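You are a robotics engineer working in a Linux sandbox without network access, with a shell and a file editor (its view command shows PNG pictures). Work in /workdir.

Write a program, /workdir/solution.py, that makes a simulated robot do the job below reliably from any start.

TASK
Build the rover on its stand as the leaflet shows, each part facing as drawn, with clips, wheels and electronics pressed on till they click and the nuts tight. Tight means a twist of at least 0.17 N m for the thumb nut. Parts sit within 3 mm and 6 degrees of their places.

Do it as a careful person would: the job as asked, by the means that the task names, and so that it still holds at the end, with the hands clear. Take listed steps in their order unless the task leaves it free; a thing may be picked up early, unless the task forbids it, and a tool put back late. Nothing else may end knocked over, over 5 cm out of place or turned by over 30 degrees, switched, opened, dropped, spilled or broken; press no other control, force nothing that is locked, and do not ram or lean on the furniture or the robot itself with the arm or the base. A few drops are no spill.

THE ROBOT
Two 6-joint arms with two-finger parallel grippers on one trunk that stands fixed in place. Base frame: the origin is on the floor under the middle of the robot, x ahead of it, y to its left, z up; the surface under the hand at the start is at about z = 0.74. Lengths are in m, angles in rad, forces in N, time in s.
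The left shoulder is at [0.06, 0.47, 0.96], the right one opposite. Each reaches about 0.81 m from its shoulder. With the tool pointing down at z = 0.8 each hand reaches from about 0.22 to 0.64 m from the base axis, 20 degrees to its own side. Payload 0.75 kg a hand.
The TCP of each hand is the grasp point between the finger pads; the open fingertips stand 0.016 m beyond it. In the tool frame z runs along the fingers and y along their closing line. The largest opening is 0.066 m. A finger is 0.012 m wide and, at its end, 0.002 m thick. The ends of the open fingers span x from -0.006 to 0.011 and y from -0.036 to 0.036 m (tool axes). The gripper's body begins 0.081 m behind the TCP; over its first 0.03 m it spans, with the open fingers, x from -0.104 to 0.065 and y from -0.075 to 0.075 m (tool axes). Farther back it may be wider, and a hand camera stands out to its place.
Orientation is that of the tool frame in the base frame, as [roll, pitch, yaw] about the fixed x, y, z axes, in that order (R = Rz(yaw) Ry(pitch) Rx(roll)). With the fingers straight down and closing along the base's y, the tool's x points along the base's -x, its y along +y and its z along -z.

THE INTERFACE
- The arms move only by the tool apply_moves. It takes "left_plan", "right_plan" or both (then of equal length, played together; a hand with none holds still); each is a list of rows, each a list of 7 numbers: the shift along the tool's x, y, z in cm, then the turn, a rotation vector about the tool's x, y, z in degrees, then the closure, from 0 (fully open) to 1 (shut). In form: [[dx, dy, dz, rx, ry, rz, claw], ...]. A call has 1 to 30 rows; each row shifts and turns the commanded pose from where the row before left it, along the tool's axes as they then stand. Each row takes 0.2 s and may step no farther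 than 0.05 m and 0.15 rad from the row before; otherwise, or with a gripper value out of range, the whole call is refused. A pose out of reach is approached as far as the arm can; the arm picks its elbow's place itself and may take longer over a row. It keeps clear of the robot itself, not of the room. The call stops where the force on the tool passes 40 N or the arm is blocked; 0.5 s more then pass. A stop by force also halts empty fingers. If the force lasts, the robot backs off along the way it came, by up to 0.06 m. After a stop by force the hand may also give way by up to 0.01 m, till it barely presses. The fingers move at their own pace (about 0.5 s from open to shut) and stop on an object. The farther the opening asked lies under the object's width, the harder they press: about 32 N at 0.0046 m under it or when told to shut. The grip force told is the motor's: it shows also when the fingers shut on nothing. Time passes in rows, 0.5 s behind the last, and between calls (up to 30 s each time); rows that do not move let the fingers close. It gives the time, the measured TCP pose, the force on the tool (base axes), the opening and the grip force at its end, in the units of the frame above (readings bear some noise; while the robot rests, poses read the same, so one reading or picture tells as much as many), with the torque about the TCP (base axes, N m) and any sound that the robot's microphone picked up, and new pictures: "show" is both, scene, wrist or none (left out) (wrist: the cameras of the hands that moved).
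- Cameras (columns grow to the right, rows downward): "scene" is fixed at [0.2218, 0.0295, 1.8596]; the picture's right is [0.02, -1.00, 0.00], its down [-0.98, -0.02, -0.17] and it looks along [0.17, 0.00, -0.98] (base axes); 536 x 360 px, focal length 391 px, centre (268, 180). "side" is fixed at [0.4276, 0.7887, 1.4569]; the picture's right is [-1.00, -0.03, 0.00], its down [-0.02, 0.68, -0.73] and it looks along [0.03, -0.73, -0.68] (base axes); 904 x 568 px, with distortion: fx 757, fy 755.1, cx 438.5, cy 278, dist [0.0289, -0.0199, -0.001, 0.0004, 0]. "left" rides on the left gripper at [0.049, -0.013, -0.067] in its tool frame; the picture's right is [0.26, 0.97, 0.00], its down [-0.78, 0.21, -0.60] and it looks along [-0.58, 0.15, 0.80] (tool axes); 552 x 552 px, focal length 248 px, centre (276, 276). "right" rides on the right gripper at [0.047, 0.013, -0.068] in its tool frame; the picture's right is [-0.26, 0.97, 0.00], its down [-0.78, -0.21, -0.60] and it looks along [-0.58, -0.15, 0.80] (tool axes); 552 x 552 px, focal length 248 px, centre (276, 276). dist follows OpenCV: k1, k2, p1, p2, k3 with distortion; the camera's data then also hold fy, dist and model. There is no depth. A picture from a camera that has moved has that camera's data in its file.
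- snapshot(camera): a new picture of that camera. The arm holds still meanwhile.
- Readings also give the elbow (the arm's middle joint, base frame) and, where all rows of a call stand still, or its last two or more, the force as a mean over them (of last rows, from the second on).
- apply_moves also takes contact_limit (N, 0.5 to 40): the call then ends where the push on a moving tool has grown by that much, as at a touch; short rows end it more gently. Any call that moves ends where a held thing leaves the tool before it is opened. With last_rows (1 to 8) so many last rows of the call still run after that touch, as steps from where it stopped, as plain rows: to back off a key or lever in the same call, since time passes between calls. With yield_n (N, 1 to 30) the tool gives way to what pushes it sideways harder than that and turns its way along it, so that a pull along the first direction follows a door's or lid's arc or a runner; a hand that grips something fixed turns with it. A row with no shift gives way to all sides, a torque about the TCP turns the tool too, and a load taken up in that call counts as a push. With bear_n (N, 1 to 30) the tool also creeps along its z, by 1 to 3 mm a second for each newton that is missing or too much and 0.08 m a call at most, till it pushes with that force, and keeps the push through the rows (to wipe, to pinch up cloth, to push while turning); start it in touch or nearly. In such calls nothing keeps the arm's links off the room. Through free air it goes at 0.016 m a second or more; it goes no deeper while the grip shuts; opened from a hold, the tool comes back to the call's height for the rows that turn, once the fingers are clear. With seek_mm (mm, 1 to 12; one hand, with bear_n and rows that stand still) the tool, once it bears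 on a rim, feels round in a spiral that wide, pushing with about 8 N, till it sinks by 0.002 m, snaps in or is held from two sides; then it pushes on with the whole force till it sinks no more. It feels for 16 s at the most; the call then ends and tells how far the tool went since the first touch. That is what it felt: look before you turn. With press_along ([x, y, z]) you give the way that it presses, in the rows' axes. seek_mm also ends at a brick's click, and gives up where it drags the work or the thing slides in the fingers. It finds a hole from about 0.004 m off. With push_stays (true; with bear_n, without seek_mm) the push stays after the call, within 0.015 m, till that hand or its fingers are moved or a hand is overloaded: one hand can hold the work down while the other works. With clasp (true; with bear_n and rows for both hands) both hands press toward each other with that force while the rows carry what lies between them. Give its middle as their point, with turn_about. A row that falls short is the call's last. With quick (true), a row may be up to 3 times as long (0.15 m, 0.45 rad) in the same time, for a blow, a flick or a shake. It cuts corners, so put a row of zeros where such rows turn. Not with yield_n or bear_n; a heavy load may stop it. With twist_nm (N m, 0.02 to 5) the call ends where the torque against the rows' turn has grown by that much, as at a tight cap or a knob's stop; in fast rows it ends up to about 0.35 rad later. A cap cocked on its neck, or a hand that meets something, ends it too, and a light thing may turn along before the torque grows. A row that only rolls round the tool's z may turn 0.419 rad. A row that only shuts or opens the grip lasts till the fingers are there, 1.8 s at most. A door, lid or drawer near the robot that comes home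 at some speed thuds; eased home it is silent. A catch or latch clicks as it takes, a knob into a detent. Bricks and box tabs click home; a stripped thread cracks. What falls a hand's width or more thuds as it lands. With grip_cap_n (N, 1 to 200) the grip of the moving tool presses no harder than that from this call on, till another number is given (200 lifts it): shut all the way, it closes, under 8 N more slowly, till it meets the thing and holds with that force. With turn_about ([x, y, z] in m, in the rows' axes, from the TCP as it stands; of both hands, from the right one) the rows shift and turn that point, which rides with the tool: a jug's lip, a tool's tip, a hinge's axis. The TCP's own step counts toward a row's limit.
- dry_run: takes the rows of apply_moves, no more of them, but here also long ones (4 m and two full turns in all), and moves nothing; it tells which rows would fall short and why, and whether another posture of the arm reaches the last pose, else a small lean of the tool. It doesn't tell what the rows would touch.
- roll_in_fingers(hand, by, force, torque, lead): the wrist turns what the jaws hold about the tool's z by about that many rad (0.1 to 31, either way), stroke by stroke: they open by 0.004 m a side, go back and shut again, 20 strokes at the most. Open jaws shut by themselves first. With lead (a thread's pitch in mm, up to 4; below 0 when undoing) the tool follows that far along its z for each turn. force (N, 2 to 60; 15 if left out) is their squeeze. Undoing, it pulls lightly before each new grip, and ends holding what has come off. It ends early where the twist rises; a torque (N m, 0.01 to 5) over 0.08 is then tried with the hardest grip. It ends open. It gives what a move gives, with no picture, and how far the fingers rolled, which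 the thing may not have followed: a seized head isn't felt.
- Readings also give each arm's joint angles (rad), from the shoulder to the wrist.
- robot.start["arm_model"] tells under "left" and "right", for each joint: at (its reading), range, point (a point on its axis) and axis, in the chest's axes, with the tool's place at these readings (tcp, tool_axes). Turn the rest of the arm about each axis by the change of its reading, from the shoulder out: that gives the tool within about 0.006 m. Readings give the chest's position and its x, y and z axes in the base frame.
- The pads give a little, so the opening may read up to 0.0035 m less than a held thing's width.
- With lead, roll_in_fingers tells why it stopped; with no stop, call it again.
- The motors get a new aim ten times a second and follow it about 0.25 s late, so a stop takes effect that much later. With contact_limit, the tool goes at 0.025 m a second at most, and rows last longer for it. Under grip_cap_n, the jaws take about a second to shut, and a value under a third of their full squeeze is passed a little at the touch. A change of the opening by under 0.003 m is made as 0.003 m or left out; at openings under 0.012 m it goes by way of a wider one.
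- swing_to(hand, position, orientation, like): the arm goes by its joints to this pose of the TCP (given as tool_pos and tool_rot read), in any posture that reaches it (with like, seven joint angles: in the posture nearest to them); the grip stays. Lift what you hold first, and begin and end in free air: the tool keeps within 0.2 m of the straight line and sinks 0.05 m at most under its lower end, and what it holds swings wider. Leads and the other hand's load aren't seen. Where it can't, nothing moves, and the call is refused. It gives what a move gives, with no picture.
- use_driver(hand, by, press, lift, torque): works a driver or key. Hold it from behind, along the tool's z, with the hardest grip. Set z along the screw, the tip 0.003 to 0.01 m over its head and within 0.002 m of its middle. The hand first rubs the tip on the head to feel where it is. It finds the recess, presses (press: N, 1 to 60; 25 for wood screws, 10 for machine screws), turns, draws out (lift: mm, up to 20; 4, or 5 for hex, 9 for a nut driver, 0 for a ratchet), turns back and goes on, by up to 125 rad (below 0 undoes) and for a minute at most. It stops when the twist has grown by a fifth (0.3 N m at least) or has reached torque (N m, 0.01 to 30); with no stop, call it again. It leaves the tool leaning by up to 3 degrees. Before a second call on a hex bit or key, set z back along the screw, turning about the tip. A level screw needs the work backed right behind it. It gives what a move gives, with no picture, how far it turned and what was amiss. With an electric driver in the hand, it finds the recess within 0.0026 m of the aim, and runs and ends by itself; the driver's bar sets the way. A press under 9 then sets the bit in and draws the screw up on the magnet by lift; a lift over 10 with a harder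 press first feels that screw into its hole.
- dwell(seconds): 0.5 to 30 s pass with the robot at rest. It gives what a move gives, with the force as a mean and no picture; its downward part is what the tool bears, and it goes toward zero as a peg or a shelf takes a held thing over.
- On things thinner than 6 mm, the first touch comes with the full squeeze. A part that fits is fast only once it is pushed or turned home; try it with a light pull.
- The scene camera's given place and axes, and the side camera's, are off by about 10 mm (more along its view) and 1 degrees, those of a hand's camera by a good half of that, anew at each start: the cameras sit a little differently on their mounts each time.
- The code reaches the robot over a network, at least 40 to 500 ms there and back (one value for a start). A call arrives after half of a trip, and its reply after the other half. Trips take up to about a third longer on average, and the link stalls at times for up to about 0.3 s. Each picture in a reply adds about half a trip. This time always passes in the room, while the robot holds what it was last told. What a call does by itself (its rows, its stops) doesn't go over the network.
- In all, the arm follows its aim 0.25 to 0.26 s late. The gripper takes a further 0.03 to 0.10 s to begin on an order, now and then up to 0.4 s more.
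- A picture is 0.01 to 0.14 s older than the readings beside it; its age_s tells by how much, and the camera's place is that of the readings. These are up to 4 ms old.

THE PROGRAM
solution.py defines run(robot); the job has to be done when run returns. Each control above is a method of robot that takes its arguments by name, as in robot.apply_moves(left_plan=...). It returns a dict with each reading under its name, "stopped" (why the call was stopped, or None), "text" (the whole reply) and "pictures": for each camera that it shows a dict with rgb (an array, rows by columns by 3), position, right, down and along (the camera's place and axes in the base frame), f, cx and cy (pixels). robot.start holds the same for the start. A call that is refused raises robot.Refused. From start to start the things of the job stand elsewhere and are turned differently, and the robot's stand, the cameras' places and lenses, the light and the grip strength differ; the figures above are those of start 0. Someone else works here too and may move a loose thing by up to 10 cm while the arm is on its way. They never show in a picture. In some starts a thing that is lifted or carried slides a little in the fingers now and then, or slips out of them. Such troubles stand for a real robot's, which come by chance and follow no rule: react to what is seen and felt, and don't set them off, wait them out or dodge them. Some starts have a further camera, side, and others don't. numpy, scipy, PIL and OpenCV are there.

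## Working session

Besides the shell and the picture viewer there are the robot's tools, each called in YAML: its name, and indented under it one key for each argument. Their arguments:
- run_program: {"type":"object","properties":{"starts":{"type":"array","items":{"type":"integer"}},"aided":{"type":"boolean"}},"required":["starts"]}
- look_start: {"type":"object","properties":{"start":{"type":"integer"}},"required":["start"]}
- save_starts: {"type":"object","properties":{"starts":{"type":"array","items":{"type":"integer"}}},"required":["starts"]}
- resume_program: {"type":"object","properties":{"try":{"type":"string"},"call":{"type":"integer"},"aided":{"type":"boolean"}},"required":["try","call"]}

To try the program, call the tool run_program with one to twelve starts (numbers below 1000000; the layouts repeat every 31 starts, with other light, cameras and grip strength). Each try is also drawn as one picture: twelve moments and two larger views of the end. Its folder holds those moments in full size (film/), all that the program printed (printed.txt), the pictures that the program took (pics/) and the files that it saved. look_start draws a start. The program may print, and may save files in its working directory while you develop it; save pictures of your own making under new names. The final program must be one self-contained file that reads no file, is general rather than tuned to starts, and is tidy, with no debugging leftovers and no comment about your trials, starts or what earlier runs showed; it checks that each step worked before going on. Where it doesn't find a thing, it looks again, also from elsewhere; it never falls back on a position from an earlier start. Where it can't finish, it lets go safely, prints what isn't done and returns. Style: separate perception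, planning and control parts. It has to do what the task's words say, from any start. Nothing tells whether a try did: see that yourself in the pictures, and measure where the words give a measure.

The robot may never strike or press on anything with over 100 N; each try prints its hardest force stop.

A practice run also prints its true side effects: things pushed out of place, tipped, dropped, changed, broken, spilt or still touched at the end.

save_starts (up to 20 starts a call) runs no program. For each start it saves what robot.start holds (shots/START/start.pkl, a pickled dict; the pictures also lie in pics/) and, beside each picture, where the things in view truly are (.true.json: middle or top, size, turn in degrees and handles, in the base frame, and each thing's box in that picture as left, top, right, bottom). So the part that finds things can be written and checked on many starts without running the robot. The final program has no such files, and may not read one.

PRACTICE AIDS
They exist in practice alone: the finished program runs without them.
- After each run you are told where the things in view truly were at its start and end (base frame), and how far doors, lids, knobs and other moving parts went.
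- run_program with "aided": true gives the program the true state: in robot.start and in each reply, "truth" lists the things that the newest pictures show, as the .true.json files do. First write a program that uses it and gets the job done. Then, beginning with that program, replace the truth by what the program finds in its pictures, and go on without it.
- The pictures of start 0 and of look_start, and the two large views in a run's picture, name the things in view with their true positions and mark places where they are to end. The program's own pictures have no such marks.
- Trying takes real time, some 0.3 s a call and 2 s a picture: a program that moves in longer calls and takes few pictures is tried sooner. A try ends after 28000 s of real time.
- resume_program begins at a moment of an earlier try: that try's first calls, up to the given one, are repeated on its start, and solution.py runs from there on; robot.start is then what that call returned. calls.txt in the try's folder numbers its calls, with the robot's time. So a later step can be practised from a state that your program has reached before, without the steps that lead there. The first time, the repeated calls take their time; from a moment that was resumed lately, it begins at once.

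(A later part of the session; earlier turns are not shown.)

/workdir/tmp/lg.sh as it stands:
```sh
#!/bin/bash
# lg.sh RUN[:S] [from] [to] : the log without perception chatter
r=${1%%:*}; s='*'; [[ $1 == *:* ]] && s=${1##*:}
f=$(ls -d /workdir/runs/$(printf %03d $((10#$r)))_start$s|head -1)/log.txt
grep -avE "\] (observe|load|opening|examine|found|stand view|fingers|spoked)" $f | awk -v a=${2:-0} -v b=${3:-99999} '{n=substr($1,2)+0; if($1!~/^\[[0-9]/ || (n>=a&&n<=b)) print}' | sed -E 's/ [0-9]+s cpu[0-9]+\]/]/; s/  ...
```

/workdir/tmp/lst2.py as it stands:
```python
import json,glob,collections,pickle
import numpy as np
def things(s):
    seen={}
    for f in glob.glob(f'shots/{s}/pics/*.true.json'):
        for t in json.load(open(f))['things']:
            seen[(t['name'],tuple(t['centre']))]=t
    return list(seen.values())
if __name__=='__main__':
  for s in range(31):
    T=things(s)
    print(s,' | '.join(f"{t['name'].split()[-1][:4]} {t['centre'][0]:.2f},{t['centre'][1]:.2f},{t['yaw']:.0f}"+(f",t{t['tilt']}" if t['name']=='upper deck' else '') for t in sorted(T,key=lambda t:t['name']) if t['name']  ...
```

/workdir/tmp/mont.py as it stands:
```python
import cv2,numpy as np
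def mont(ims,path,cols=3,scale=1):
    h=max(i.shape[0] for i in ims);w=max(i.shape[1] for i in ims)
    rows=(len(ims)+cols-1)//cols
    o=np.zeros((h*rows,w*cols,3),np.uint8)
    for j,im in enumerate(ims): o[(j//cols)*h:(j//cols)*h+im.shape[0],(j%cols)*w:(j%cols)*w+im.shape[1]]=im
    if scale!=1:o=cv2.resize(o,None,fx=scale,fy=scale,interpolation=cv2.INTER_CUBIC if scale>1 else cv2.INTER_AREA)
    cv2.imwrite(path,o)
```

```bash
cd /workdir; tmp/lg.sh 055:588 0 400 | tail -90; ls runs/055_start588 | head -40
```

```text
[175] pinpoint battery 0.99 0.3
[179] reached [-1.49 -0.86 -1.25]
[180] settle 0.93 [-0.13 -0.32 -0.06 0.24 0.06 -0.12] pinch at [ 4.79 -0.04 12.93]
[186] before [ -0.45 -0.25 -10.37] [-0.03 -0.05 0.07]
[187] tipped 0.1 0.71
[187] probe [0. 0. 0.] 0.0 [-1.51 0.94 -9.57] [9.4 9.55 9.58 9.72] [-0.85 1.4 13.55]
[193] before [ 0.75 -0.53 -11.66] [-0.09 -0.21 0.02]
[194] tipped 0.1 0.69
[194] probe [0. 0. 0.] 0.0 [ 0.53 -0.43 -1.1 ] [1.38 1.14 1.07 0.83] [-6.81 5.52 2.51]
[195] tipped 0.1 0.7
[195] advance [-0.71 0.84 -0.79] [0.77 0.68 0.89 0.81] [-3.72 3. 7.45]
[195] seated [-0.71 0.84 -0.79]
[198] misfit battery 1 1.01 [ 0.59 -0.75 0.84 -0.02 0.13 0.12]
[198] checkpoint 2
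[198] plan motor 3.9 | l w19 [466. 521. 751.] tilt 10 | l w19 [500. 141. 795.] tilt 10 
[199] descent 40
[200] pinpoint motor 0.77 1.8
[204] reached [-0.79 -0.43 -0.41]
[205] settle 0.71 [-0.46 0.44 0.41 -0.63 0.39 0.09] pinch at [ 3.84 0.25 12.64]
[211] before [ -0.19 -0.31 -12.1 ] [0.1 0.04 0.04]
[212] tipped 0.1 0.67
[212] probe [0. 0. 0.] 0.0 [ -0.95 0.64 -10.03] [ 9.92 10.13] [-9.75 7.89 11.3 ]
[218] before [ -0.37 -0.31 -12.23] [ 0.08 0.03 -0.11]
[219] tipped 0.1 0.63
[219] probe [0. 0. 0.] 0.0 [-0.14 -0.45 0.03] [ 0.08 -0.13] [-2.89 1.92 2.54]
[219] seated [-0.14 -0.45 0.03]
[222] misfit motor 1 0.77 [ 0.22 0.13 -1.18 -0.32 -0.35 0.31]
[222] checkpoint 3
[222] plan motor 4.0 | l w19 [286. 48. 751.] tilt 5 | l w19 [499. 63. 795.] tilt 5 
[223] descent 40
[224] pinpoint motor 0.79 1.2
[228] reached [-0.43 -0.34 -0.75]
[229] settle 0.66 [-0.5 -0.94 0.05 -0.11 1.13 0.02] pinch at [ 3.69 0.01 12.31]
[235] before [ -0.17 -0.14 -12.62] [-0.13 0. 0.1 ]
[236] tipped 0.3 0.62
[236] probe [0. 0. 0.] 0.0 [ 0.11 0.32 -1.03] [0.96 1.09] [-2.65 2.7 5.18]
[237] tipped 0.4 0.61
[237] advance [-0.13 0.41 -0.87] [0.91 0.84] [-14.67 14.14 7.3 ]
[237] seated [-0.13 0.41 -0.87]
[240] misfit motor 1 0.82 [ 0.48 -0.02 0.18 2.95 1.18 0.17]
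[240] checkpoint 4
[240] plan clip 9.1 | l w27 [316. 150. 748.] tilt 0 | l w27 [425. 540. 748.] tilt 0 | l w27 [425. 540. 748.] tilt 45 | l w27 [496. 141. 802.] tilt 45 
[240] plan clip inf
[241] descent 40
[243] pinpoint clip 0.9 0.2
[247] reached [ 0.42 -0.22 0.39]
[248] settle 0.74 [0.38 0.29 0.04 0.25 0.47 0.23] pinch at [ 3.37 -0.03 11.14]
[255] pinpoint clip 0.89 0.5
[255] checkpoint 4
[255] plan clip 6.0 | l w27 [426. 540. 748.] tilt 45 | l w27 [496. 141. 802.] tilt 45 
[256] descent 40
[257] pinpoint clip 0.8 0.6
[261] reached [-2.13 -0.39 -0.5 ]
[262] settle 0.5 [ 0.84 0.65 -0.75 0.22 0.05 0.42] pinch at [ 2.57 -0.37 11.94]
[268] before [ 0.29 -0.87 -23.88] [ 0.04 -0.35 -0. ]
[269] probe [0. 0. 0.] 0.0 [ -0.13 -0.05 -15.11] [15.16 15.05] [-3.97 4.05 3.5 ]
[270] advance [ -0.85 0.28 -11.74] [11.74 11.74] [-7.05 3.99 8.39]
[271] advance [ -0.85 0.38 -11.59] [11.6 11.57] [-11.67 8.87 12.94]
[277] before [ 0.98 -0.47 -22.67] [ 0.11 -0.35 -0.22]
[278] probe [0. 0. 0.] 0.0 [ -0.41 -1.1 -14.48] [14.52 14.44] [-2.19 1.87 3.45]
[279] advance [-0.28 -0.58 -8.98] [9. 8.95] [-0.52 -0.74 3.72]
[280] advance [-0.25 -0.52 -3.55] [3.62 3.49] [-1.83 -0.52 4.59]
[281] advance [-0.54 -0.22 -3.19] [3.25 3.13] [-13.14 10.59 12.57]
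[282] push 6 [-4.8 2.85 5.42] [-0.22 -0.01 0.23]
[283] push 9 [-2.46 2.12 2.35] [-0.5 0.07 0.4 ]
[284] HEARD snap
[284] push 12 [-5.26 2.88 6.08] [-0.69 0.84 -1.19]
[284] seated [ 0.28 -0.93 -2. ]
[287] misfit clip 1 0.73 [ 0.28 0.13 0.82 -0.12 -0.13 0.52]
[287] checkpoint 5
[287] plan clip inf
[291] TROUBLE no clip could be brought to its seat
[291] plan clip inf
[294] TROUBLE no clip could be brought to its seat
[294] plan clip inf
[297] TROUBLE no clip could be brought to its seat
[297] plan clip inf
[300] TROUBLE no clip could be brought to its seat
[300] plan clip inf
[303] TROUBLE no clip could be brought to its seat
[303] plan clip inf
[306] TROUBLE no clip could be brought to its seat
[306] plan clip inf
[309] TROUBLE no clip could be brought to its seat
[309] plan clip inf
[312] TROUBLE no clip could be brought to its seat
[312] plan clip inf
[315] TROUBLE no clip could be brought to its seat
[317] checkpoint 5
[317] checkpoint 5
calls.txt
film
film.png
log.txt
looks
pics
printed.txt
solution.py
state106.pkl
state153.pkl
state173.pkl
state198.pkl
state222.pkl
state240.pkl
state255.pkl
state287.pkl
state317.pkl
state43.pkl
state62.pkl
state77.pkl
state91.pkl
tape.pkl
```

```bash
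cd /workdir; cat src/f_transfer.py
```

```text
# ======================================================================================
# Planning: grasps, and chains of transfers that bring a part to its seat
# ======================================================================================

STROKE_STEP = 8 * DEG


class Grasp:
    """One way to pinch a kind of part; T is the tool's pose in the part's frame."""

    def __init__(self, T, width, cost):
        self.T, self.width, self.cost = T, width, cost
        self.opening = min(OPENING, round(width + 11))


@functools.lru_cache(maxsize=None)
def grasps_of(kind, pinches=None):
    grasps, itself = [], Thing(kind.body, np.eye(4))
    for (middle, axis, width, cost), sign, step in itertools.product(pinches or kind.pinches, SIDES, range(72)):
        y, z = sign * np.array(axis), rot(step * 5 * DEG * np.array(axis)) @ turn_onto(EX, np.array(axis)) @ EY
        R = np.c_[np.cross(y, z), y, z]
        grasp = Grasp(pose(middle - R @ PAD, R), width, cost)
        if kind is WHEEL and z[2] > -0.6 or kind.axle is EZ and sign < 0:
            continue
        if (clearance(Thing(gripper_shape("left", grasp.opening), grasp.T), itself) > 0.6
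                and clearance(Thing(gripper_shape("left", round(width)), grasp.T), itself) > -0.8):
            grasps.append(grasp)
    return grasps


class Stop:
    """A pose in which a part is taken up or put down: on the table, or in a seat on a host at a known pose.

    becomes: the stop into which a part sinks when it is let go here.
    """

    def __init__(self, T, seat=None, twists=(0,), becomes=None):
        self.T, self.seat, self.twists, self.becomes = T if seat is None else T @ seat.T, seat, twists, becomes or self
        self.way = -EZ if seat is None else T[:3, :3] @ seat.way
        self.out = -self.way * (25 if seat is None else seat.depth + 5)

    def poses(self, kind):
        """The part's poses that will do here, and their costs. Closing fingers may twist a loose part a little."""
        axis, middle = EZ if kind.axle is None else self.T[:3, :3] @ kind.axle, apply(self.T, kind.shape.centre)
        poses = [spin(angle * axis, middle) @ self.T @ kind.symmetries for angle in self.twists]
        return np.vstack(poses), np.repeat(np.abs(self.twists) * 15, len(kind.symmetries))


def stop_of(part):
    """The stop at which a part is now."""
    if part.seat:
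        return Stop(part.T @ inv(part.seat.T), part.seat)
    return Stop(part.T, None, np.arange(-2, 3) * 7 * DEG if part.kind.axle is None else np.arange(-1, 2) * 5 * DEG)


def parking_spots(kind, obstacles, table, shoulders):
    """Roomy places on the table: some that both arms reach, and some that suit each one."""
    cell, corner = 5.0, np.array([150.0, -750.0])
    free = np.zeros((300, 150), np.uint8)

    def paint(points, value):
        cv2.fillConvexPoly(free, cv2.convexHull(np.rint((points[:, :2] - corner) / cell).astype(np.int32)), value)

    paint(table, 1)
    inside = cv2.distanceTransform(free, cv2.DIST_L2, 5) * cell
    free[:] = 1
    for thing in obstacles:
        paint(apply(thing.T, thing.shape.corners), 0)
    room = np.minimum(cv2.distanceTransform(free, cv2.DIST_L2, 5) * cell, np.where(inside > 0, inside + 25, 0))
    spots = np.moveaxis(np.mgrid[:300, :150][::-1], 0, -1) * cell + corner
    reach = np.linalg.norm(spots[..., None, :] - np.array(shoulders)[:, :2], axis=-1)
    least = np.sort(kind.shape.high - kind.shape.low)[1] / 2 + 8
    worth = np.where(room > least, np.minimum(room - kind.shape.radius, 35), -np.inf)
    chosen = []
    for awkward, count in ((reach.max(-1) - 540, 4), (np.abs(reach[..., 0] - 430) - 60, 3), (np.abs(reach[..., 1] - 430) - 60, 3)):
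        score = worth - 0.4 * np.maximum(awkward, 0) - 0.02 * np.abs(spots[..., 1])
        for _ in range(count):
            best = np.unravel_index(score.argmax(), score.shape)
            if np.isfinite(score[best]):
                chosen.append(spots[best])
                score = np.where(np.linalg.norm(spots - spots[best], axis=-1) < 45, -np.inf, score)
    return chosen


def parking_stops(kind, spots, rests):
    stops = []
    for spot, (number, rest) in itertools.product(spots, enumerate(rests)):
        for T in kind.headings(rest, 18):
            stops.append(Stop(placed(T, *spot, 0)))
            if number in kind.leans:
                stops.append(Stop(kind.grounded(stops[-1].T @ spin(kind.leans[number], kind.shape.centre)), becomes=stops[-1]))
    return stops


class Visit:
    """A hand at a stop: with which grasp, in which tool pose, and which loose parts are in its way."""

    def __init__(self, stop, arm, grasp, T, blockers):
        self.stop, self.arm, self.grasp, self.T, self.blockers = stop, arm, grasp, T, blockers

    def space(self, kind):
        """What the hand and the part take up there."""
        return [Thing(gripper_shape(self.arm.hand, self.grasp.opening), self.T), Thing(kind.body, self.stop.T)]


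class Transfers:
    """Searches for the cheapest chain of transfers, testing for collisions only what seems worth it.

    Stops come in the order: start, parking stops, goals. A hold is an arm with a grasp.
    """

    TRANSFER, BLOCKER, UNTESTED = 3.0, 7.0, 0.3

    def __init__(self, kind, holds, start, parking, goals, room, keep_out):
        self.kind, self.holds, self.room, self.keep_out = kind, holds, room, keep_out
        self.stops, self.goals = [start] + parking + goals, len(goals)
        self.becomes = np.array([self.stops.index(stop.becomes) for stop in self.stops])
        self.grips = np.array([grasp.T for _, grasp in holds])
        self.cost = [self.estimate(stop) + self.UNTESTED for stop in self.stops]
        self.edges, self.tested, self.fits = np.array([cost.min(0) for cost in self.cost]), {}, {}
        self.prices = np.array([grasp.cost for _, grasp in holds]) + self.TRANSFER

    def estimate(self, stop):
        """The cost of each symmetry and hold at a stop, as far as reach and the table decide it."""
        poses, extra = stop.poses(self.kind)
        tools = poses[:, None] @ self.grips
        cost = np.full(tools.shape[:2], np.inf, np.float32)
        for arm in {arm for arm, _ in self.holds}:
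            usable = [a is arm and (grasp.cost < CARRY_ONLY or not stop.seat) for a, grasp in self.holds]
            chosen = (tools[..., 2, 2] < -0.4) & (np.abs(tools[..., 2, 1]) < 0.35) & usable
            T = tools[chosen]
            raised = T.copy()
            raised[:, :3, 3] += stop.out + 8 * EZ
            q, above = arm.chain.solve(T), arm.chain.solve(raised)
            lows = [(T[:, 2, :3] @ solid.corners.T).min(1) + T[:, 2, 3] - TABLE_Z for solid in gripper_shape(arm.hand, 21).solids]
            clear = (np.min(lows[:4], axis=0) > 0.7) & (np.min(lows[4:], axis=0) > 6)
            sight = unit(PAD - arm.calibration.mount()[:3, 3])
            own = (arm.chain.strain(q) + arm.chain.strain(above) / 2 + 1.5 * (1 + T[:, 2, 2]) + 10 * T[:, 2, 1] ** 2
                   + (0.2 if stop.seat is None else 0.6) * (1 - (T[:, 2, :3] @ sight) ** 2))
            for failed in arm.failures:
                own = own + 2 * np.exp(-(((T - failed) * [1.7, 1.7, 1.7, 0.025]) ** 2).sum((1, 2)))
            cost[chosen] = np.where(clear & (np.abs(q - above).max(1) < 0.8), own, np.inf)
        return cost + extra[:, None]

    def toll(self, things, least, room, wary=False):
        """The cost of tight room around things, and the loose parts that touch them. At worst they may graze the stand.

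        wary: they pass the rover from the side, where a touch would tip it.
        """
        cost, blockers = 0.0, set()
        for thing in things:
            for obstacle, distance in room.within(thing, 8):
                if distance >= least:
                    weight = 7 if wary and obstacle.part is not None and obstacle.part.seat else 1.5
                    cost = max(cost, weight * ((8 - distance) / 8) ** 2)
                elif obstacle.part is not None and obstacle.part.loose():
                    blockers.add(obstacle.part)
                elif obstacle.part is not None and obstacle.part.kind is STAND and distance > least - 4.5:
                    cost = max(cost, 6 + least - distance)
                else:
                    return np.inf, set()
        return cost + self.BLOCKER * len(blockers), blockers

    def test(self, number, symmetry, hold):
        stop, (arm, grasp) = self.stops[number], self.holds[hold]
        if number not in self.fits:
            parked = [Thing(self.kind.body, stop.T)] if 0 < number < len(self.stops) - self.goals else []
            self.fits[number] = self.toll(parked, 5, self.room)
            self.cost[number] += self.fits[number][0] + self.toll(parked, 8, self.keep_out)[0]
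            self.edges[number] = self.cost[number].min(0)
            return
        T, shape = stop.poses(self.kind)[0][symmetry] @ grasp.T, gripper_shape(arm.hand, grasp.opening)
        height = height_over_table(Thing(shape, T))
        cost, blockers = np.inf, set()
        if height > 0.7:
            wary = stop.seat is None and stop.T[2, 3] < TABLE_Z + STAND_HEIGHT + PLATE
            way = [Thing(shape, pose(rise * EZ) @ T) for rise in (range(0, 55, 9) if wary else (0, 18, 45))]
            cost, blockers = self.toll(way, 1.0, self.room, wary)
        self.cost[number][symmetry, hold] += cost + 0.3 * max(0.0, 3 - height) - self.UNTESTED
        self.edges[number, hold] = self.cost[number][:, hold].min()
        self.tested[number, symmetry, hold] = Visit(stop, arm, grasp, T, blockers | self.fits[number][1])

    def cheapest(self, in_hand, fewest):
        """The cost and the stop and hold of each visit of the best chain by the costs known so far."""
        reached, rounds, best = np.r_[0, np.full(len(self.stops) - 1, np.inf)], [], (np.inf, [])
        for count in range(1, 5):
            taking = reached[:, None] + self.edges[self.becomes]
            if in_hand and count == 1:
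                taking[0] = np.r_[0, np.full(len(self.holds) - 1, np.inf)]
            origin = taking.argmin(0)
            putting = taking.min(0) + self.prices + self.edges
            rounds.append((origin, putting.argmin(1)))
            reached = putting.min(1)
            stop = len(self.stops) - self.goals + reached[-self.goals:].argmin()
            if count >= fewest and reached[stop] < best[0]:
                best = (reached[stop], [])
                for origins, holds in rounds[::-1]:
                    hold = holds[stop]
                    best[1][:0] = [(self.becomes[origins[hold]], hold), (stop, hold)]
                    stop = origins[hold]
            reached[0] = reached[-self.goals:] = np.inf
            if reached.min() + self.TRANSFER > best[0]:
                break
        return best

    def search(self, in_hand=False, fewest=1):
        """The cost and the visits of the best chain. in_hand: the first hold has the part already."""
        for _ in range(12000):
            cost, chain = self.cheapest(in_hand, fewest)
            keys = [(stop, self.cost[stop][:, hold].argmin(), hold) for stop, hold in chain[in_hand:]]
            open_keys = [key for key in keys if key not in self.tested]
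            if not open_keys:
                return cost, [self.tested[key] for key in keys]
            for key in open_keys:
                self.test(*key)
        return np.inf, []


def plan_pinch(arms, part, obstacles, pinches=None):
    """The cost and the visits for pinching a part where it is, among these obstacles."""
    holds = [(arm, grasp) for arm in arms for grasp in grasps_of(part.kind, pinches)]
    stop, room = stop_of(part), Room(obstacles)
    return Transfers(part.kind, holds, stop, [], [stop], room, room).search()


def plan_fetch(world, arms, part):
    """The visits for catching a part across its middle at any heading, with the fingers clear of it till they shut."""
    spot = Part(SPOT, pose([*part.middle()[:2], max(part.middle()[2], TABLE_Z + 8)]))
    return plan_pinch(arms, spot, world.obstacles(part) + [Thing(part.body, part.T)])[1]


def plan_poke(world, arms, point):
    """An arm, or None, and the tool's pose in which its shut fingers touch a point from above."""
    visits = plan_pinch(arms, Part(SPOT, pose(point + 11 * EZ)), world.obstacles(), (((0, 0, 0), (1, 0, 0), 4, 0),))[1]
    if not visits:
        return None, None
    corners = apply(visits[0].T, finger_shape(0).corners)
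    lowest = corners[corners[:, 2] < corners[:, 2].min() + 1.5]
    return visits[0].arm, pose(point - [*lowest[:, :2].mean(0), lowest[:, 2].min()]) @ visits[0].T


def plan_transfers(world, arms, part, goals, holder=None, aside=False, keep_out=()):
    """The visits that bring a part to one of the goals. holder: the arm that has it; aside: by way of the table."""
    holds = [(arm, grasp) for arm in arms for grasp in grasps_of(part.kind)]
    if holder:
        holds.insert(0, (holder, Grasp(inv(part.T), part.width, 0)))
    obstacles, keep_out = world.obstacles(part), [*world.unsafe(), *keep_out]
    start, rooms = Stop(np.eye(4)) if holder else stop_of(part), (Room(obstacles), Room(keep_out))
    cost, visits = (np.inf, []) if aside else Transfers(part.kind, holds, start, [], goals, *rooms).search(bool(holder))
    if cost > 2 * Transfers.TRANSFER + 1:
        shoulders = [arm.chain.shoulder for arm in arms]
        spots = parking_spots(part.kind, obstacles + keep_out, world.table, shoulders)
        search = Transfers(part.kind, holds, start, parking_stops(part.kind, spots, part.kind.usual_rests), goals, *rooms)
        cost, visits = search.search(bool(holder), 1 + aside)
        if cost > 3 * Transfers.TRANSFER + 10:
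            fixed = [thing for thing in obstacles if thing.part is None or not thing.part.loose()]
            spots += parking_spots(part.kind, fixed + keep_out, world.table, shoulders)[:4]
            rests = part.kind.usual_rests if visits else part.kind.rests
            search = Transfers(part.kind, holds, start, parking_stops(part.kind, spots, rests), goals, *rooms)
            cost, visits = search.search(bool(holder), 1 + aside)
    note("plan", part.kind.name, round(float(cost), 1), *[f"| {v.arm.hand[0]} w{v.grasp.width:.0f} {v.stop.T[:3, 3].round()} tilt {angle_between(v.T[:3, 2], -EZ) / DEG:.0f} {[b.kind.name for b in v.blockers] or ''}" for v in visits])  #D
    return cost, visits


def plan_unloading(world, arm):
    """A tool pose in which a load, however it hangs in the fingers, is just over a free place; or None."""
    obstacles, tool = world.obstacles(), arm.tool()
    router = Router(arm.chain, arm.bodies(), Room(obstacles))
    spots = parking_spots(arm.held.kind, obstacles + world.unsafe(), world.table, [arm.chain.shoulder] * 2)
    for spot, yaw in itertools.product(spots, (0, 30, -30, 60, -60, 90, -90, 135, -135, 180)):
        T = spin(yaw * DEG * EZ) @ tool
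        height = min(height_over_table(Thing(body.shape, T @ body.T)) for body in arm.bodies())
        T = pose([*spot - apply(T @ arm.held.T, arm.held.shape.centre)[:2], 2 - height]) @ T
        q = arm.chain.solve(np.array([T, pose(20 * EZ) @ T]))
        if arm.chain.allows(q).all() and router.margin(q, 1) >= 1:
            return T
    return None


def plan_stroke(world, arms, nut):
    """The arm and its tool's poses, a step of turning apart and in the nut's frame, for the best stroke to screw it on."""
    room, best = Room(world.obstacles(nut)), (np.inf, None, None)
    for arm, grasp in itertools.product(arms, grasps_of(NUT)):
        if grasp.T[2, 2] > -0.45 or grasp.cost:
            continue
        tools = np.array([spin(-k * STROKE_STEP * EZ) @ pose(EZ) @ grasp.T for k in range(70)])
        q = arm.chain.solve(nut.T @ tools)
        strain = np.maximum(arm.chain.strain(q), arm.chain.strain(arm.chain.solve(pose(30 * EZ) @ nut.T @ tools)))

        @functools.lru_cache(maxsize=None)
        def clear(k, opening, rise):
            return room.around(Thing(gripper_shape(arm.hand, opening), pose(rise * EZ) @ nut.T @ tools[k]), 1.5) >= 1.5

        windows = [(5 / (j - i) ** 0.7 + strain[i:j + 1].mean() + 0.2 * strain[i:j + 1].max() + 1 + grasp.T[2, 2], i, j)
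                   for i in range(45) for j in range(i + 3, i + 26) if np.abs(np.diff(q[i:j + 1], axis=0)).max() < 0.4]
        for cost, i, j in sorted(windows):
            if cost >= best[0]:
                break
            if all(clear(k % 45, 24, -1) and clear(k % 45, 32, 9) for k in range(i, j + 1)) and clear(i, 32, -1):
                best = (cost, arm, tools[i:j + 1])
    note("stroke", round(best[0], 2), best[1] and (best[1].hand, len(best[2]), round(angle_between(best[2][0][:3, 2], -EZ) / DEG)))  #D
    return best[1:]
```

```bash
cd /workdir; tmp/lg.sh 055:588 0 176 | cut -c1-200 | head -100; cat runs/055_start588/printed.txt | tail -20; cat dev/lib.py | head -80
```

```text
[4] fixture leaflet [0.78 0.76 0.72 0.48]
[4] fixture stand [0.69 0.69 0.59 0.59]
[4] leaflet [713.36 60.09 741.8 ] stand [498.03 125.96 741.28]
[43] checkpoint 0
[46] plan upper deck 21.4 | l w44 [576. -68. 756.] tilt 55 | l w44 [340. 275. 744.] tilt 55 ['chassis'] | l w44 [340. 275. 744.] tilt 5 | l w44 [473. 102. 830.] tilt 5 
[46] plan upper deck 21.4 | l w44 [576. -68. 756.] tilt 55 | l w44 [340. 275. 744.] tilt 55 ['chassis'] | l w44 [340. 275. 744.] tilt 5 | l w44 [473. 102. 830.] tilt 5 
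[46] plan chassis 35.5 | l w58 [506. 311. 764.] tilt 0 | l w58 [327. -61. 754.] tilt 7 ['sensor', 'board'] | l w58 [327. -61. 754.] tilt 7 ['sensor', 'board'] | l w58 [473. 101. 784.] tilt 0 
[46] plan chassis 8.3 | l w58 [506. 311. 764.] tilt 15 | l w58 [636. 203. 754.] tilt 22 | l w58 [636. 203. 754.] tilt 17 | l w58 [473. 101. 784.] tilt 10 
[47] descent 40
[49] pinpoint chassis 0.74 0.9
[53] reached [ 0.56 -0.4 0.36]
[54] settle 0.65 [ 0.1 0.11 -0.04 0.02 -0.2 -0.02] pinch at [ 2.89 -0.25 11.3 ]
[62] pinpoint chassis 0.74 0.2
[62] checkpoint 0
[62] plan upper deck 13.5 | l w44 [576. -67. 756.] tilt 55 | l w44 [335. 265. 744.] tilt 55 | l w44 [335. 265. 744.] tilt 5 | l w44 [473. 102. 830.] tilt 5 
[63] descent 40
[65] pinpoint upper deck 0.77 1.7
[69] reached [-0.43 0.44 -1.93]
[70] settle 0.67 [ 0.17 -1.85 -0.16 -0.43 -0.22 -0.24] pinch at [ 4.94 -0.11 12.54]
[77] pinpoint upper deck 0.77 0.4
[77] checkpoint 0
[77] plan motor 6.3 | l w19 [383. 182. 751.] tilt 5 | l w19 [467. 522. 751.] tilt 5 | l w19 [467. 522. 751.] tilt 10 | l w19 [499. 141. 795.] tilt 10 
[78] descent 40
[79] pinpoint motor 0.78 1.6
[83] reached [ 0.09 -0.89 0.37]
[84] settle 0.71 [-0.5 0.16 0.14 -0.89 0.87 0.15] pinch at [ 3.44 0.17 11.65]
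[91] pinpoint motor 0.77 1.9
[91] checkpoint 0
[91] plan clip 8.0 | l w27 [361. 73. 748.] tilt 0 | l w27 [315. 150. 748.] tilt 0 | l w27 [315. 150. 748.] tilt 45 | l w27 [495. 63. 802.] tilt 45 
[92] descent 40
[93] pinpoint clip 0.93 0.4
[97] reached [ 0.58 -0.06 0.81]
[98] settle 0.75 [ 1. -0.5 -0.16 0.31 0.49 0.01] pinch at [ 2.76 -0.01 10.9 ]
[106] pinpoint clip 0.89 0.2
[106] checkpoint 0
[106] plan clip 15.4 | l w26 [618. 64. 748.] tilt 35 | l w26 [415. 370. 748.] tilt 35 | l w27 [415. 370. 748.] tilt 35 | l w27 [495. 63. 802.] tilt 55 
[107] descent 40
[109] pinpoint clip 0.82 1.1
[113] reached [-3.29 2.15 -7.69]
[115] TROUBLE the open fingers meet something
[115] plan clip 17.4 | l w26 [618. 64. 748.] tilt 35 | l w26 [415. 370. 748.] tilt 35 | l w27 [415. 370. 748.] tilt 35 | l w27 [495. 63. 802.] tilt 55 
[116] descent 40
[117] pinpoint clip 0.89 3.6
[121] reached [-2.73 2.13 -8.81]
[123] TROUBLE the open fingers meet something
[123] plan clip 19.5 | l w26 [622. 61. 748.] tilt 40 | l w26 [415. 370. 748.] tilt 40 | l w27 [415. 370. 748.] tilt 35 | l w27 [495. 63. 802.] tilt 55 
[124] descent 40
[125] pinpoint clip 0.89 2.0
[129] reached [-3.1 2.51 -8.85]
[131] TROUBLE the open fingers meet something
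[131] plan clip 21.2 | l w26 [625. 61. 748.] tilt 40 | l w26 [415. 370. 748.] tilt 40 | l w27 [415. 370. 748.] tilt 35 | l w27 [495. 63. 802.] tilt 55 
[132] descent 40
[133] pinpoint clip 0.88 2.1
[137] reached [-2.62 2.02 -9.98]
[139] TROUBLE the open fingers meet something
[139] plan spacer 6.3 | l w12 [549. 198. 761.] tilt 10 | l w12 [415. 370. 761.] tilt 10 | l w12 [415. 370. 761.] tilt 10 | l w12 [401. 140. 805.] tilt 10 
[140] descent 40
[141] pinpoint spacer 0.77 0.3
[145] reached [-0.92 0.64 -1.16]
[146] settle 0.71 [-0.11 -0.69 -0.02 -0.41 -0.52 -0.01] pinch at [ 1.93 -0.39 12.69]
[153] pinpoint spacer 0.71 0.5
[153] checkpoint 0
[153] plan chassis 4.4 | l w58 [635. 202. 754.] tilt 17 | l w58 [473. 102. 784.] tilt 10 
[156] descent 40
[157] pinpoint chassis 0.74 0.2
[161] reached [-0.37 0.54 0.66]
[162] settle 0.64 [ 0.09 0.14 0.13 0. -0.04 -0.09] pinch at [ 2.6 -0.01 11.38]
[168] before [ 0.14 0.34 -13.49] [-0.04 0.09 -0.05]
[169] probe [0. 0. 0.] 0.0 [-0.22 0.13 -6.66] [6.59 6.73] [ 0.68 -1.01 1.73]
[170] advance [-0.73 0.18 0.11] [-0.19 -0.04] [ 1.05 -0.8 4.98]
[170] seated [-0.73 0.18 0.11]
[173] misfit chassis 1 0.71 [ 0.76 -0.14 0.01 -0.03 -0.13 -0.08]
[173] checkpoint 1
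[173] plan battery 3.8 | l w38 [432. 592. 740.] tilt 5 | l w38 [436. 102. 784.] tilt 5 
[174] descent 40
[175] pinpoint battery 0.99 0.3
Trouble: the open fingers meet something
Trouble: the open fingers meet something
Trouble: the open fingers meet something
Trouble: the open fingers meet something
Trouble: no clip could be brought to its seat
Trouble: no clip could be brought to its seat
Trouble: no clip could be brought to its seat
Trouble: no clip could be brought to its seat
Trouble: no clip could be brought to its seat
Trouble: no clip could be brought to its seat
Trouble: no clip could be brought to its seat
Trouble: no clip could be brought to its seat
Trouble: no clip could be brought to its seat
Not done: clip, wheel, wheel, spacer, spacer, spacer, spacer, upper deck, thumb nut, thumb nut, thumb nut, thumb nut, board, beacon, sensor
import sys,pickle,json,os,time,glob
sys.path[:0]=['/workdir/tmp']
for f in sorted(glob.glob('/workdir/src/*.py')): exec(compile(open(f).read(),f,'exec'))
exec(compile(open('/workdir/dev/head.py').read(),'head','exec'))
from mont import mont
from lst2 import things as truth
np.set_printoptions(precision=2,suppress=True,linewidth=200)
def overlay(p,outs,sc=2,size=None,pad=25,label=''):
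    uv=np.vstack([p.project(o.points()) for o in outs]+[np.zeros((0,2))])
    if not len(uv): uv=np.array([[200,200],[300,300.]])
    c=(uv.min(0)+uv.max(0))/2;half=np.ptp(uv,axis=0).max()/2+pad
    if size: sc=size/(2*half)
    M=np.array([[sc,0,-(c[0]-half)*sc],[0,sc,-(c[1]-half)*sc]])
    im=cv2.warpAffine(p.rgb[...,::-1].copy(),M,(int(2*half*sc+.5),)*2,flags=cv2.INTER_CUBIC)
    for o in outs:
        if not len(o.index):continue
        t=o.misses(0.9)[1]
        for q,tt in zip(p.project(o.points())@M[:,:2].T+M[:,2],t):
            cv2.circle(im,tuple((q*16).astype(int)),10,(0,255,0) if tt>0.3 else (0,0,255),-1,cv2.LINE_AA,4)
    cv2.putText(im,'%s %s'%(label,' '.join('%.2f'%o.quality() for o in outs[:4])),(5,20),0,0.6,(0,255,255),2)
    return im
def start(s): return pickle.load(open(f'/workdir/shots/{s}/start.pkl','rb'))
```

View /workdir/runs/055_start588/film.png

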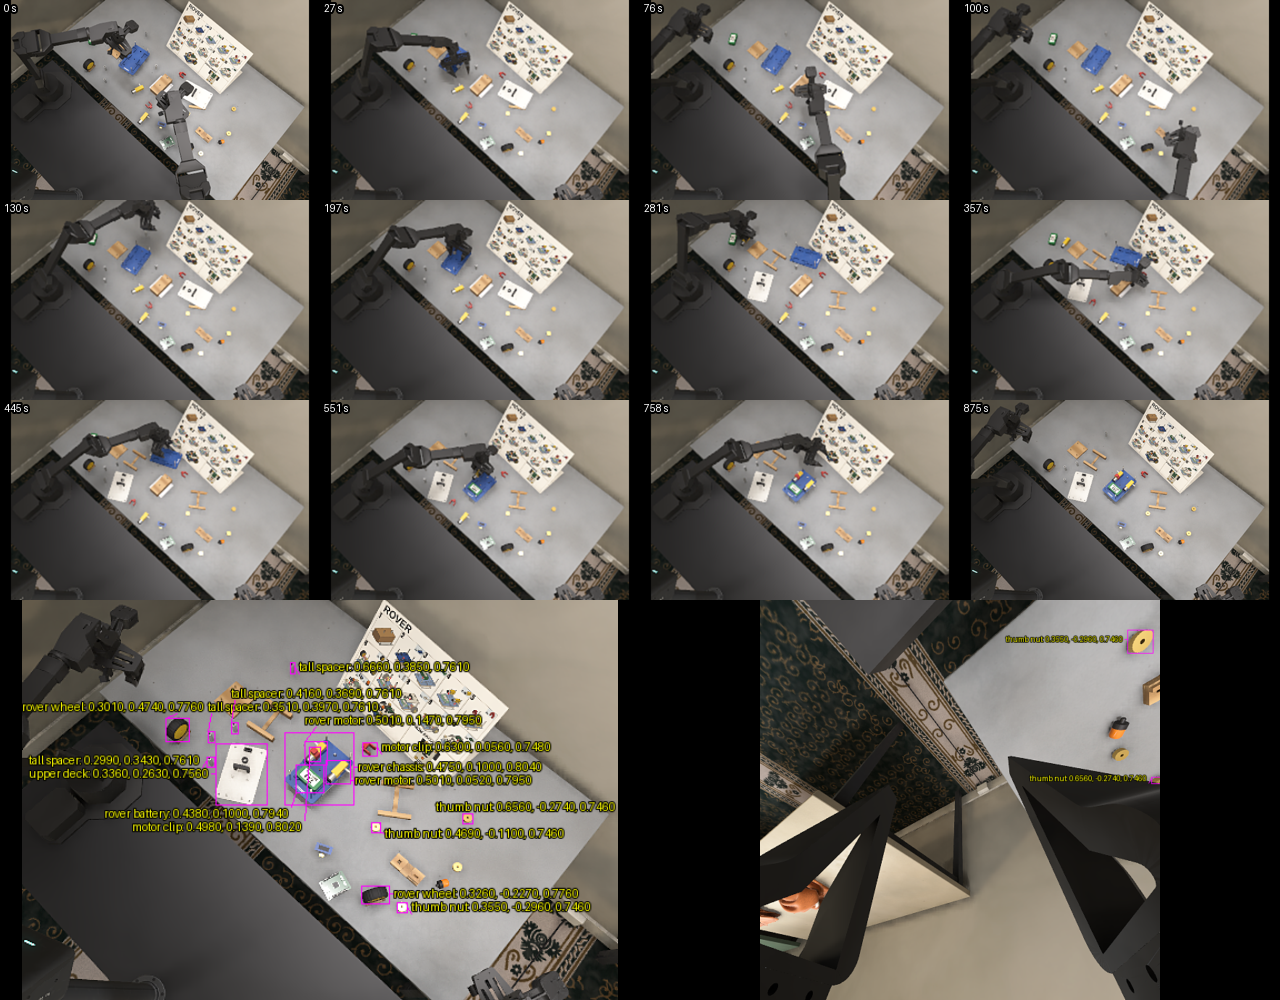

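```bash
cd /workdir; export OMP_NUM_THREADS=1 OPENBLAS_NUM_THREADS=1; sed -n 106,118p runs/055_start588/calls.txt | cut -c1-260; rm -f tmp/a.png; python3 tmp/lk.py 055:588 109,111,112,113,121,129 "(0,0,552,552,0.8,3)" 2>&1 | tail -3; cat src/g_control.py
```

```text
106 328.9 s apply_moves
107 331.7 s apply_moves
108 337.6 s apply_moves
109 339.2 s apply_moves
110 341.9 s apply_moves
111 343.6 s apply_moves
112 345.1 s apply_moves
113 346.5 s apply_moves
114 347.5 s apply_moves
115 349.7 s apply_moves
116 352.1 s apply_moves
117 354.2 s apply_moves
118 356.9 s apply_moves
no picture 113
no picture 121
no picture 129


# ======================================================================================
# Control: one arm
# ======================================================================================

class Trouble(Exception):
    """A step did not go as planned."""


class Ear:
    """Counts the parts that are heard to snap in, less those that are heard to pop out."""

    def __init__(self):
        self.reset()

    def reset(self):
        self.clicks, self.popped = 0, False

    def hear(self, reply):
        sounds = str(reply.get("heard") or "")
        self.clicks += sounds.count("snap") - sounds.count("pop")
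        self.popped |= "pop" in sounds
        if sounds: note('HEARD', sounds)  #D

    def clicked(self):
        return self.clicks > 0


class Arm:
    """Moves one arm by its joints, allowing for their give and friction. Poses and postures are true ones.

    failures: the tool's poses in which a grasp or a fitting went wrong.
    """

    STIFFNESS = np.array([45.0, 250, 230, 12, 115, 12])
    SAG = np.array([0, 2.85, 2.0, 0, 4.0, 0]) / 1000
    FRICTION = np.array([2.0, 3.5, 3.0, 1.0, 1.0, 2.0]) / 1000
    LOAD_FRICTION = np.array([0, 1.35, 0.2, 0, 0, 0]) / 1000
    DEADBAND = np.array([0.25, 0.5, 0.5, 1.0, 1.0, 2.0]) / 1000

    def __init__(self, robot, hand, ear):
        self.robot, self.hand, self.ear, side = robot, hand, ear, 1 if hand == "left" else -1
        self.signs = np.array([-side, 1, 1, -side, 1, -side])
        self.chain = Chain((60, 470 * side, 960))
        self.home = np.array([0.35 * side, -0.5, 2.2, 0, 1.4, 0])
        self.closure, self.bias, self.held, self.failures = 0.0, np.eye(4), None, []
        self.read(robot.start)
        mount = inv(self.chain.tool(self.reading)) @ Picture(robot.start["pictures"][hand]).T
        self.calibration = Calibration(self.chain, mount)
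        self.restart(self.reading, True)

    def restart(self, command, lost):
        """Takes a posture for the robot's own aim. lost: whether that is only a guess."""
        self.aim, self.command, self.told, self.lost = self.reading, command, self.chain.tool(command), lost

    def read(self, reply):
        """Takes over a reply's readings; the tool's pose sharpens the joint angles."""
        q = np.array(reply[self.hand + "_joint angles"])[[0, 1, 3, 4, 5, 6]] * self.signs
        told = pose(np.array(reply[self.hand + "_tool_pos"]) * 1000,
                    Rotation.from_euler("xyz", reply[self.hand + "_tool_rot"]).as_matrix())
        origins, axes, _, T = self.chain.links(q)
        weights = np.repeat([1 / 0.08, 1 / 0.001], 3)
        slope = carried_along(T[:3, 3], origins, axes).T * weights[:, None]
        self.reading = q + np.linalg.solve(slope.T @ slope + np.eye(6) / 0.001 ** 2, slope.T @ (gap(T, told) * weights))
        self.opening, self.twist = reply[self.hand + "_width"] * 1000, reply[self.hand + "_torque"][2]
        self.force = np.array(reply.get(self.hand + "_mean force") or reply[self.hand + "_ft_force"])  #D
        self.reply = reply
        self.ear.hear(reply)

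    def posture(self):
        return self.calibration.true(self.reading)

    def tool(self):
        return self.chain.tool(self.posture())

    def overloaded(self):
        return "force on the tool" in str(self.reply["stopped"])

    def gripping(self):
        """Whether the fingers are shut on something."""
        return self.closure == 1 and self.opening > 2.5

    def slipped(self):
        """Whether the fingers no longer have their load by the faces by which they lifted it."""
        return not self.gripping() or abs(self.opening - self.held.width) > 4

    def lead(self, q, way):
        """How far the command has to lie beyond a posture that is reached in this direction."""
        torque = self.chain.links(q)[2]
        drag = way * (self.FRICTION + self.LOAD_FRICTION * np.abs(torque))
        return drag - self.SAG * torque

    def swing(self, command):
        """Sets the robot's own aim outright. Only in free air."""
        T = self.chain.tool(command)
        self.read(self.robot.swing_to(hand=self.hand, position=(T[:3, 3] / 1000).tolist(),
                                      orientation=Rotation.from_matrix(T[:3, :3]).as_euler("xyz").tolist(),
                                      like=np.insert(command * self.signs, 2, 0).tolist()))
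        self.restart(command, False)

    def spaced(self, commands):
        """Commanded postures, with more between them where a row would be too long."""
        spaced, last = [], self.command
        for command in commands:
            for count in itertools.count(1):
                postures = last + (command - last) * np.linspace(0, 1, count + 1)[:, None]
                poses = self.chain.tool(postures)
                steps = np.array([gap(np.eye(4), inv(a) @ b) for a, b in zip(poses, poses[1:])])
                if np.linalg.norm(steps[:, :3], axis=1).max() < 48 and np.linalg.norm(steps[:, 3:], axis=1).max() < 0.145:
                    break
            spaced, last = spaced + list(postures[1:]), command
        return spaced

    def row(self, command):
        """The next row, toward a commanded posture. Rows count to two decimals; the rest goes into later ones."""
        step = gap(np.eye(4), inv(self.told) @ self.chain.tool(command))
        shift, turn = np.round(step[:3] / 10, 2), np.round(step[3:] / DEG, 2)
        self.command, self.told = command, self.told @ pose(shift * 10, rot(turn * DEG))
        return [float(value) for value in (*shift, *turn, self.closure)]

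    def send(self, commands, **options):
        """Plays commanded postures. Returns False if the robot stopped or fell short."""
        commands = self.spaced(commands)
        while commands:
            count = 30 if len(commands) > 34 else len(commands) if len(commands) <= 30 else len(commands) - 5
            rows, commands = [self.row(command) for command in commands[:count]], commands[count:]
            reply = self.robot.apply_moves(**{self.hand + "_plan": rows}, **({} if commands else options))
            self.read(reply)
            if reply["stopped"] or "out of reach" in reply["text"] or "would meet" in reply["text"]:
                note("STOPPED", self.hand, reply["stopped"] or reply["text"][:300].replace("\n", " "))  #D
                self.restart(self.reading + self.lead(self.reading, 0) / 2, True)
                return False
        return True

    def follow(self, path, still=0, push=None, **options):
        """Goes through postures, a row for each. push: a force (N) at the fingertips that swells meanwhile, then ends."""
        command, commands = self.command, []
        for goal in self.calibration.reading(np.array(path)):
            way = np.where(np.abs(goal - self.aim) > self.DEADBAND, np.sign(goal - self.aim), 0)
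            self.aim = np.where(way, goal, self.aim)
            low, high = self.aim + self.lead(self.aim, -1), self.aim + self.lead(self.aim, 1)
            command = np.where(way < 0, low, np.where(way > 0, high, np.clip(command, low, high)))
            commands.append(command)
        if push is not None:
            origins, axes, _, T = self.chain.links(self.aim)
            torque = carried_along(apply(T, FINGERTIP), origins, axes)[:, :3] @ push / 1000
            shares = np.r_[0, 0.35, 0.7, np.ones(len(commands) + 3), 0.5, 0]
            commands = list(commands + [command] * 8 + np.outer(shares, torque / self.STIFFNESS))
        return self.send(commands + commands[-1:] * still, **options)

    def paced(self, leg, speed):
        """Postures along a leg, a row apart, that start and end gently. Speed: mm a row."""
        leg = np.array(leg)
        fine = np.vstack([leg[:1]] + [sweep(a, b, 40)[1:] for a, b in zip(leg, leg[1:])])
        poses = self.chain.tool(fine)
        steps = np.array([gap(a, b) for a, b in zip(poses, poses[1:])])
        lengths = np.maximum(np.linalg.norm(steps[:, :3], axis=1) / speed, np.linalg.norm(steps[:, 3:], axis=1) / 0.14)
        marks = np.r_[0, np.cumsum(np.maximum(lengths, np.abs(np.diff(fine, axis=0)).max(1) / 0.2) + 1e-9)]
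        count = int(np.ceil(marks[-1] + 1.5))
        pace = np.minimum(1, 0.25 + 0.4 * np.minimum(np.arange(count), np.arange(count)[::-1]))
        at = np.cumsum(pace) / pace.sum() * marks[-1]
        return [np.array([np.interp(mark, marks, column) for column in fine.T]) for mark in at]

    def travel(self, legs, **options):
        if self.lost:
            with contextlib.suppress(self.robot.Refused):
                self.swing(self.reading + self.lead(self.reading, 0))
        self.bias = np.eye(4)
        return self.follow([q for leg in legs for q in self.paced(leg, 40)], **options)

    def glide(self, *poses, step=4.0, turn=0.05, still=2, **options):
        """Moves the tool straight from one nearby pose to the next, by about a step a row."""
        if not self.follow(self.line(poses, step, turn), still, **options):
            raise Trouble("the arm was stopped")

    def wind(self, poses, twist_nm):
        """Turns the tool through nearby poses. Returns whether the twist rose by so much that it ended there."""
        if self.follow(self.line(poses, 4.0, 0.15), twist_nm=twist_nm):
            return False
        if "torque grew" not in str(self.reply["stopped"]):
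            raise Trouble("the arm was stopped")
        self.relax()
        return True

    def line(self, poses, step, turn):
        first = self.calibration.true(self.aim)
        stops, path = [self.chain.tool(first)] + [self.bias @ T for T in poses], []
        for start, end in zip(stops, stops[1:]):
            miss = gap(start, end)
            count = int(max(norm(miss[:3]) / step, norm(miss[3:]) / turn)) + 1
            path += [blend(start, end, share) for share in np.linspace(0, 1, count + 1)[1:]]
        q = self.chain.solve(np.array(path))
        q[:, [3, 5]] = np.unwrap(np.vstack([first, q])[:, [3, 5]], axis=0)[1:]
        return np.clip(q, self.chain.LOW - 0.01, self.chain.HIGH + 0.01)

    def learn(self, point):
        """Allows from now on for how far the tool, at one of its points, fell short of its aim."""
        wanted = inv(self.bias) @ self.chain.tool(self.calibration.true(self.aim)) @ pose(point)
        miss = gap(self.tool() @ pose(point), wanted)
        self.bias = twist(miss * np.repeat([0.65, 0.5], 3), wanted[:3, 3]) @ self.bias

    def close_in(self, T, point, way, distances, **options):
        """Nears a pose in short steps through free air, each of which corrects the next."""
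        for distance in distances:
            self.glide(pose(-way * distance) @ T, **(options if distance == distances[-1] else {}))
            self.learn(point)

    def miss(self, T):
        """The way from the finger pads to where they would be in a pose."""
        return apply(T, PAD) - apply(self.tool(), PAD)

    def reach_in(self, T, distances):
        """Lowers the open fingers into a pose. If something keeps them from it, they rise again."""
        self.close_in(T, PAD, -EZ, distances)
        note("reached", apply(T, PAD) - apply(self.tool(), PAD))  #D
        if -6 < self.miss(T)[2] < -3:
            self.close_in(T, PAD, -EZ, [0])
            note("corrected", apply(T, PAD) - apply(self.tool(), PAD))  #D
        if norm(self.miss(T)) > 6:
            self.failures.append(T)
            self.relax()
            self.glide(pose(30 * EZ) @ self.tool())
            raise Trouble("the open fingers meet something")

    def relax(self):
        """Takes back any push."""
        self.aim = self.reading
        self.send([self.reading + self.lead(self.reading, 0)] * 2)

    def set_opening(self, opening, **options):
        self.closure = float(np.clip(1 - opening / OPENING, 0, 1))
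        self.send([self.command] * 2, **options)
        note("opening", opening, round(self.opening, 1), self.reply[self.hand + "_gripper_force"])  #D

    def picture(self):
        """The picture that came with the last move, or a new one."""
        data = (self.reply.get("pictures") or {}).get(self.hand) if self.reply is not self.robot.start else None
        if data is None:
            self.send([self.command] * 2, show="wrist")
            data = self.reply["pictures"].get(self.hand) or self.robot.snapshot(camera=self.hand)["pictures"][self.hand]
        self.reply = {**self.reply, "pictures": None}
        return WristPicture(data, self.calibration, self.reading, self.opening, self.held is not None)

    def holds(self, kind):
        return self.held is not None and self.held.kind is kind

    def bodies(self):
        """The gripper and its load, in the tool's frame."""
        gripper = Thing(gripper_shape(self.hand, round(self.opening)), np.eye(4))
        return [gripper] + ([Thing(self.held.body, self.held.T)] if self.held else [])
```

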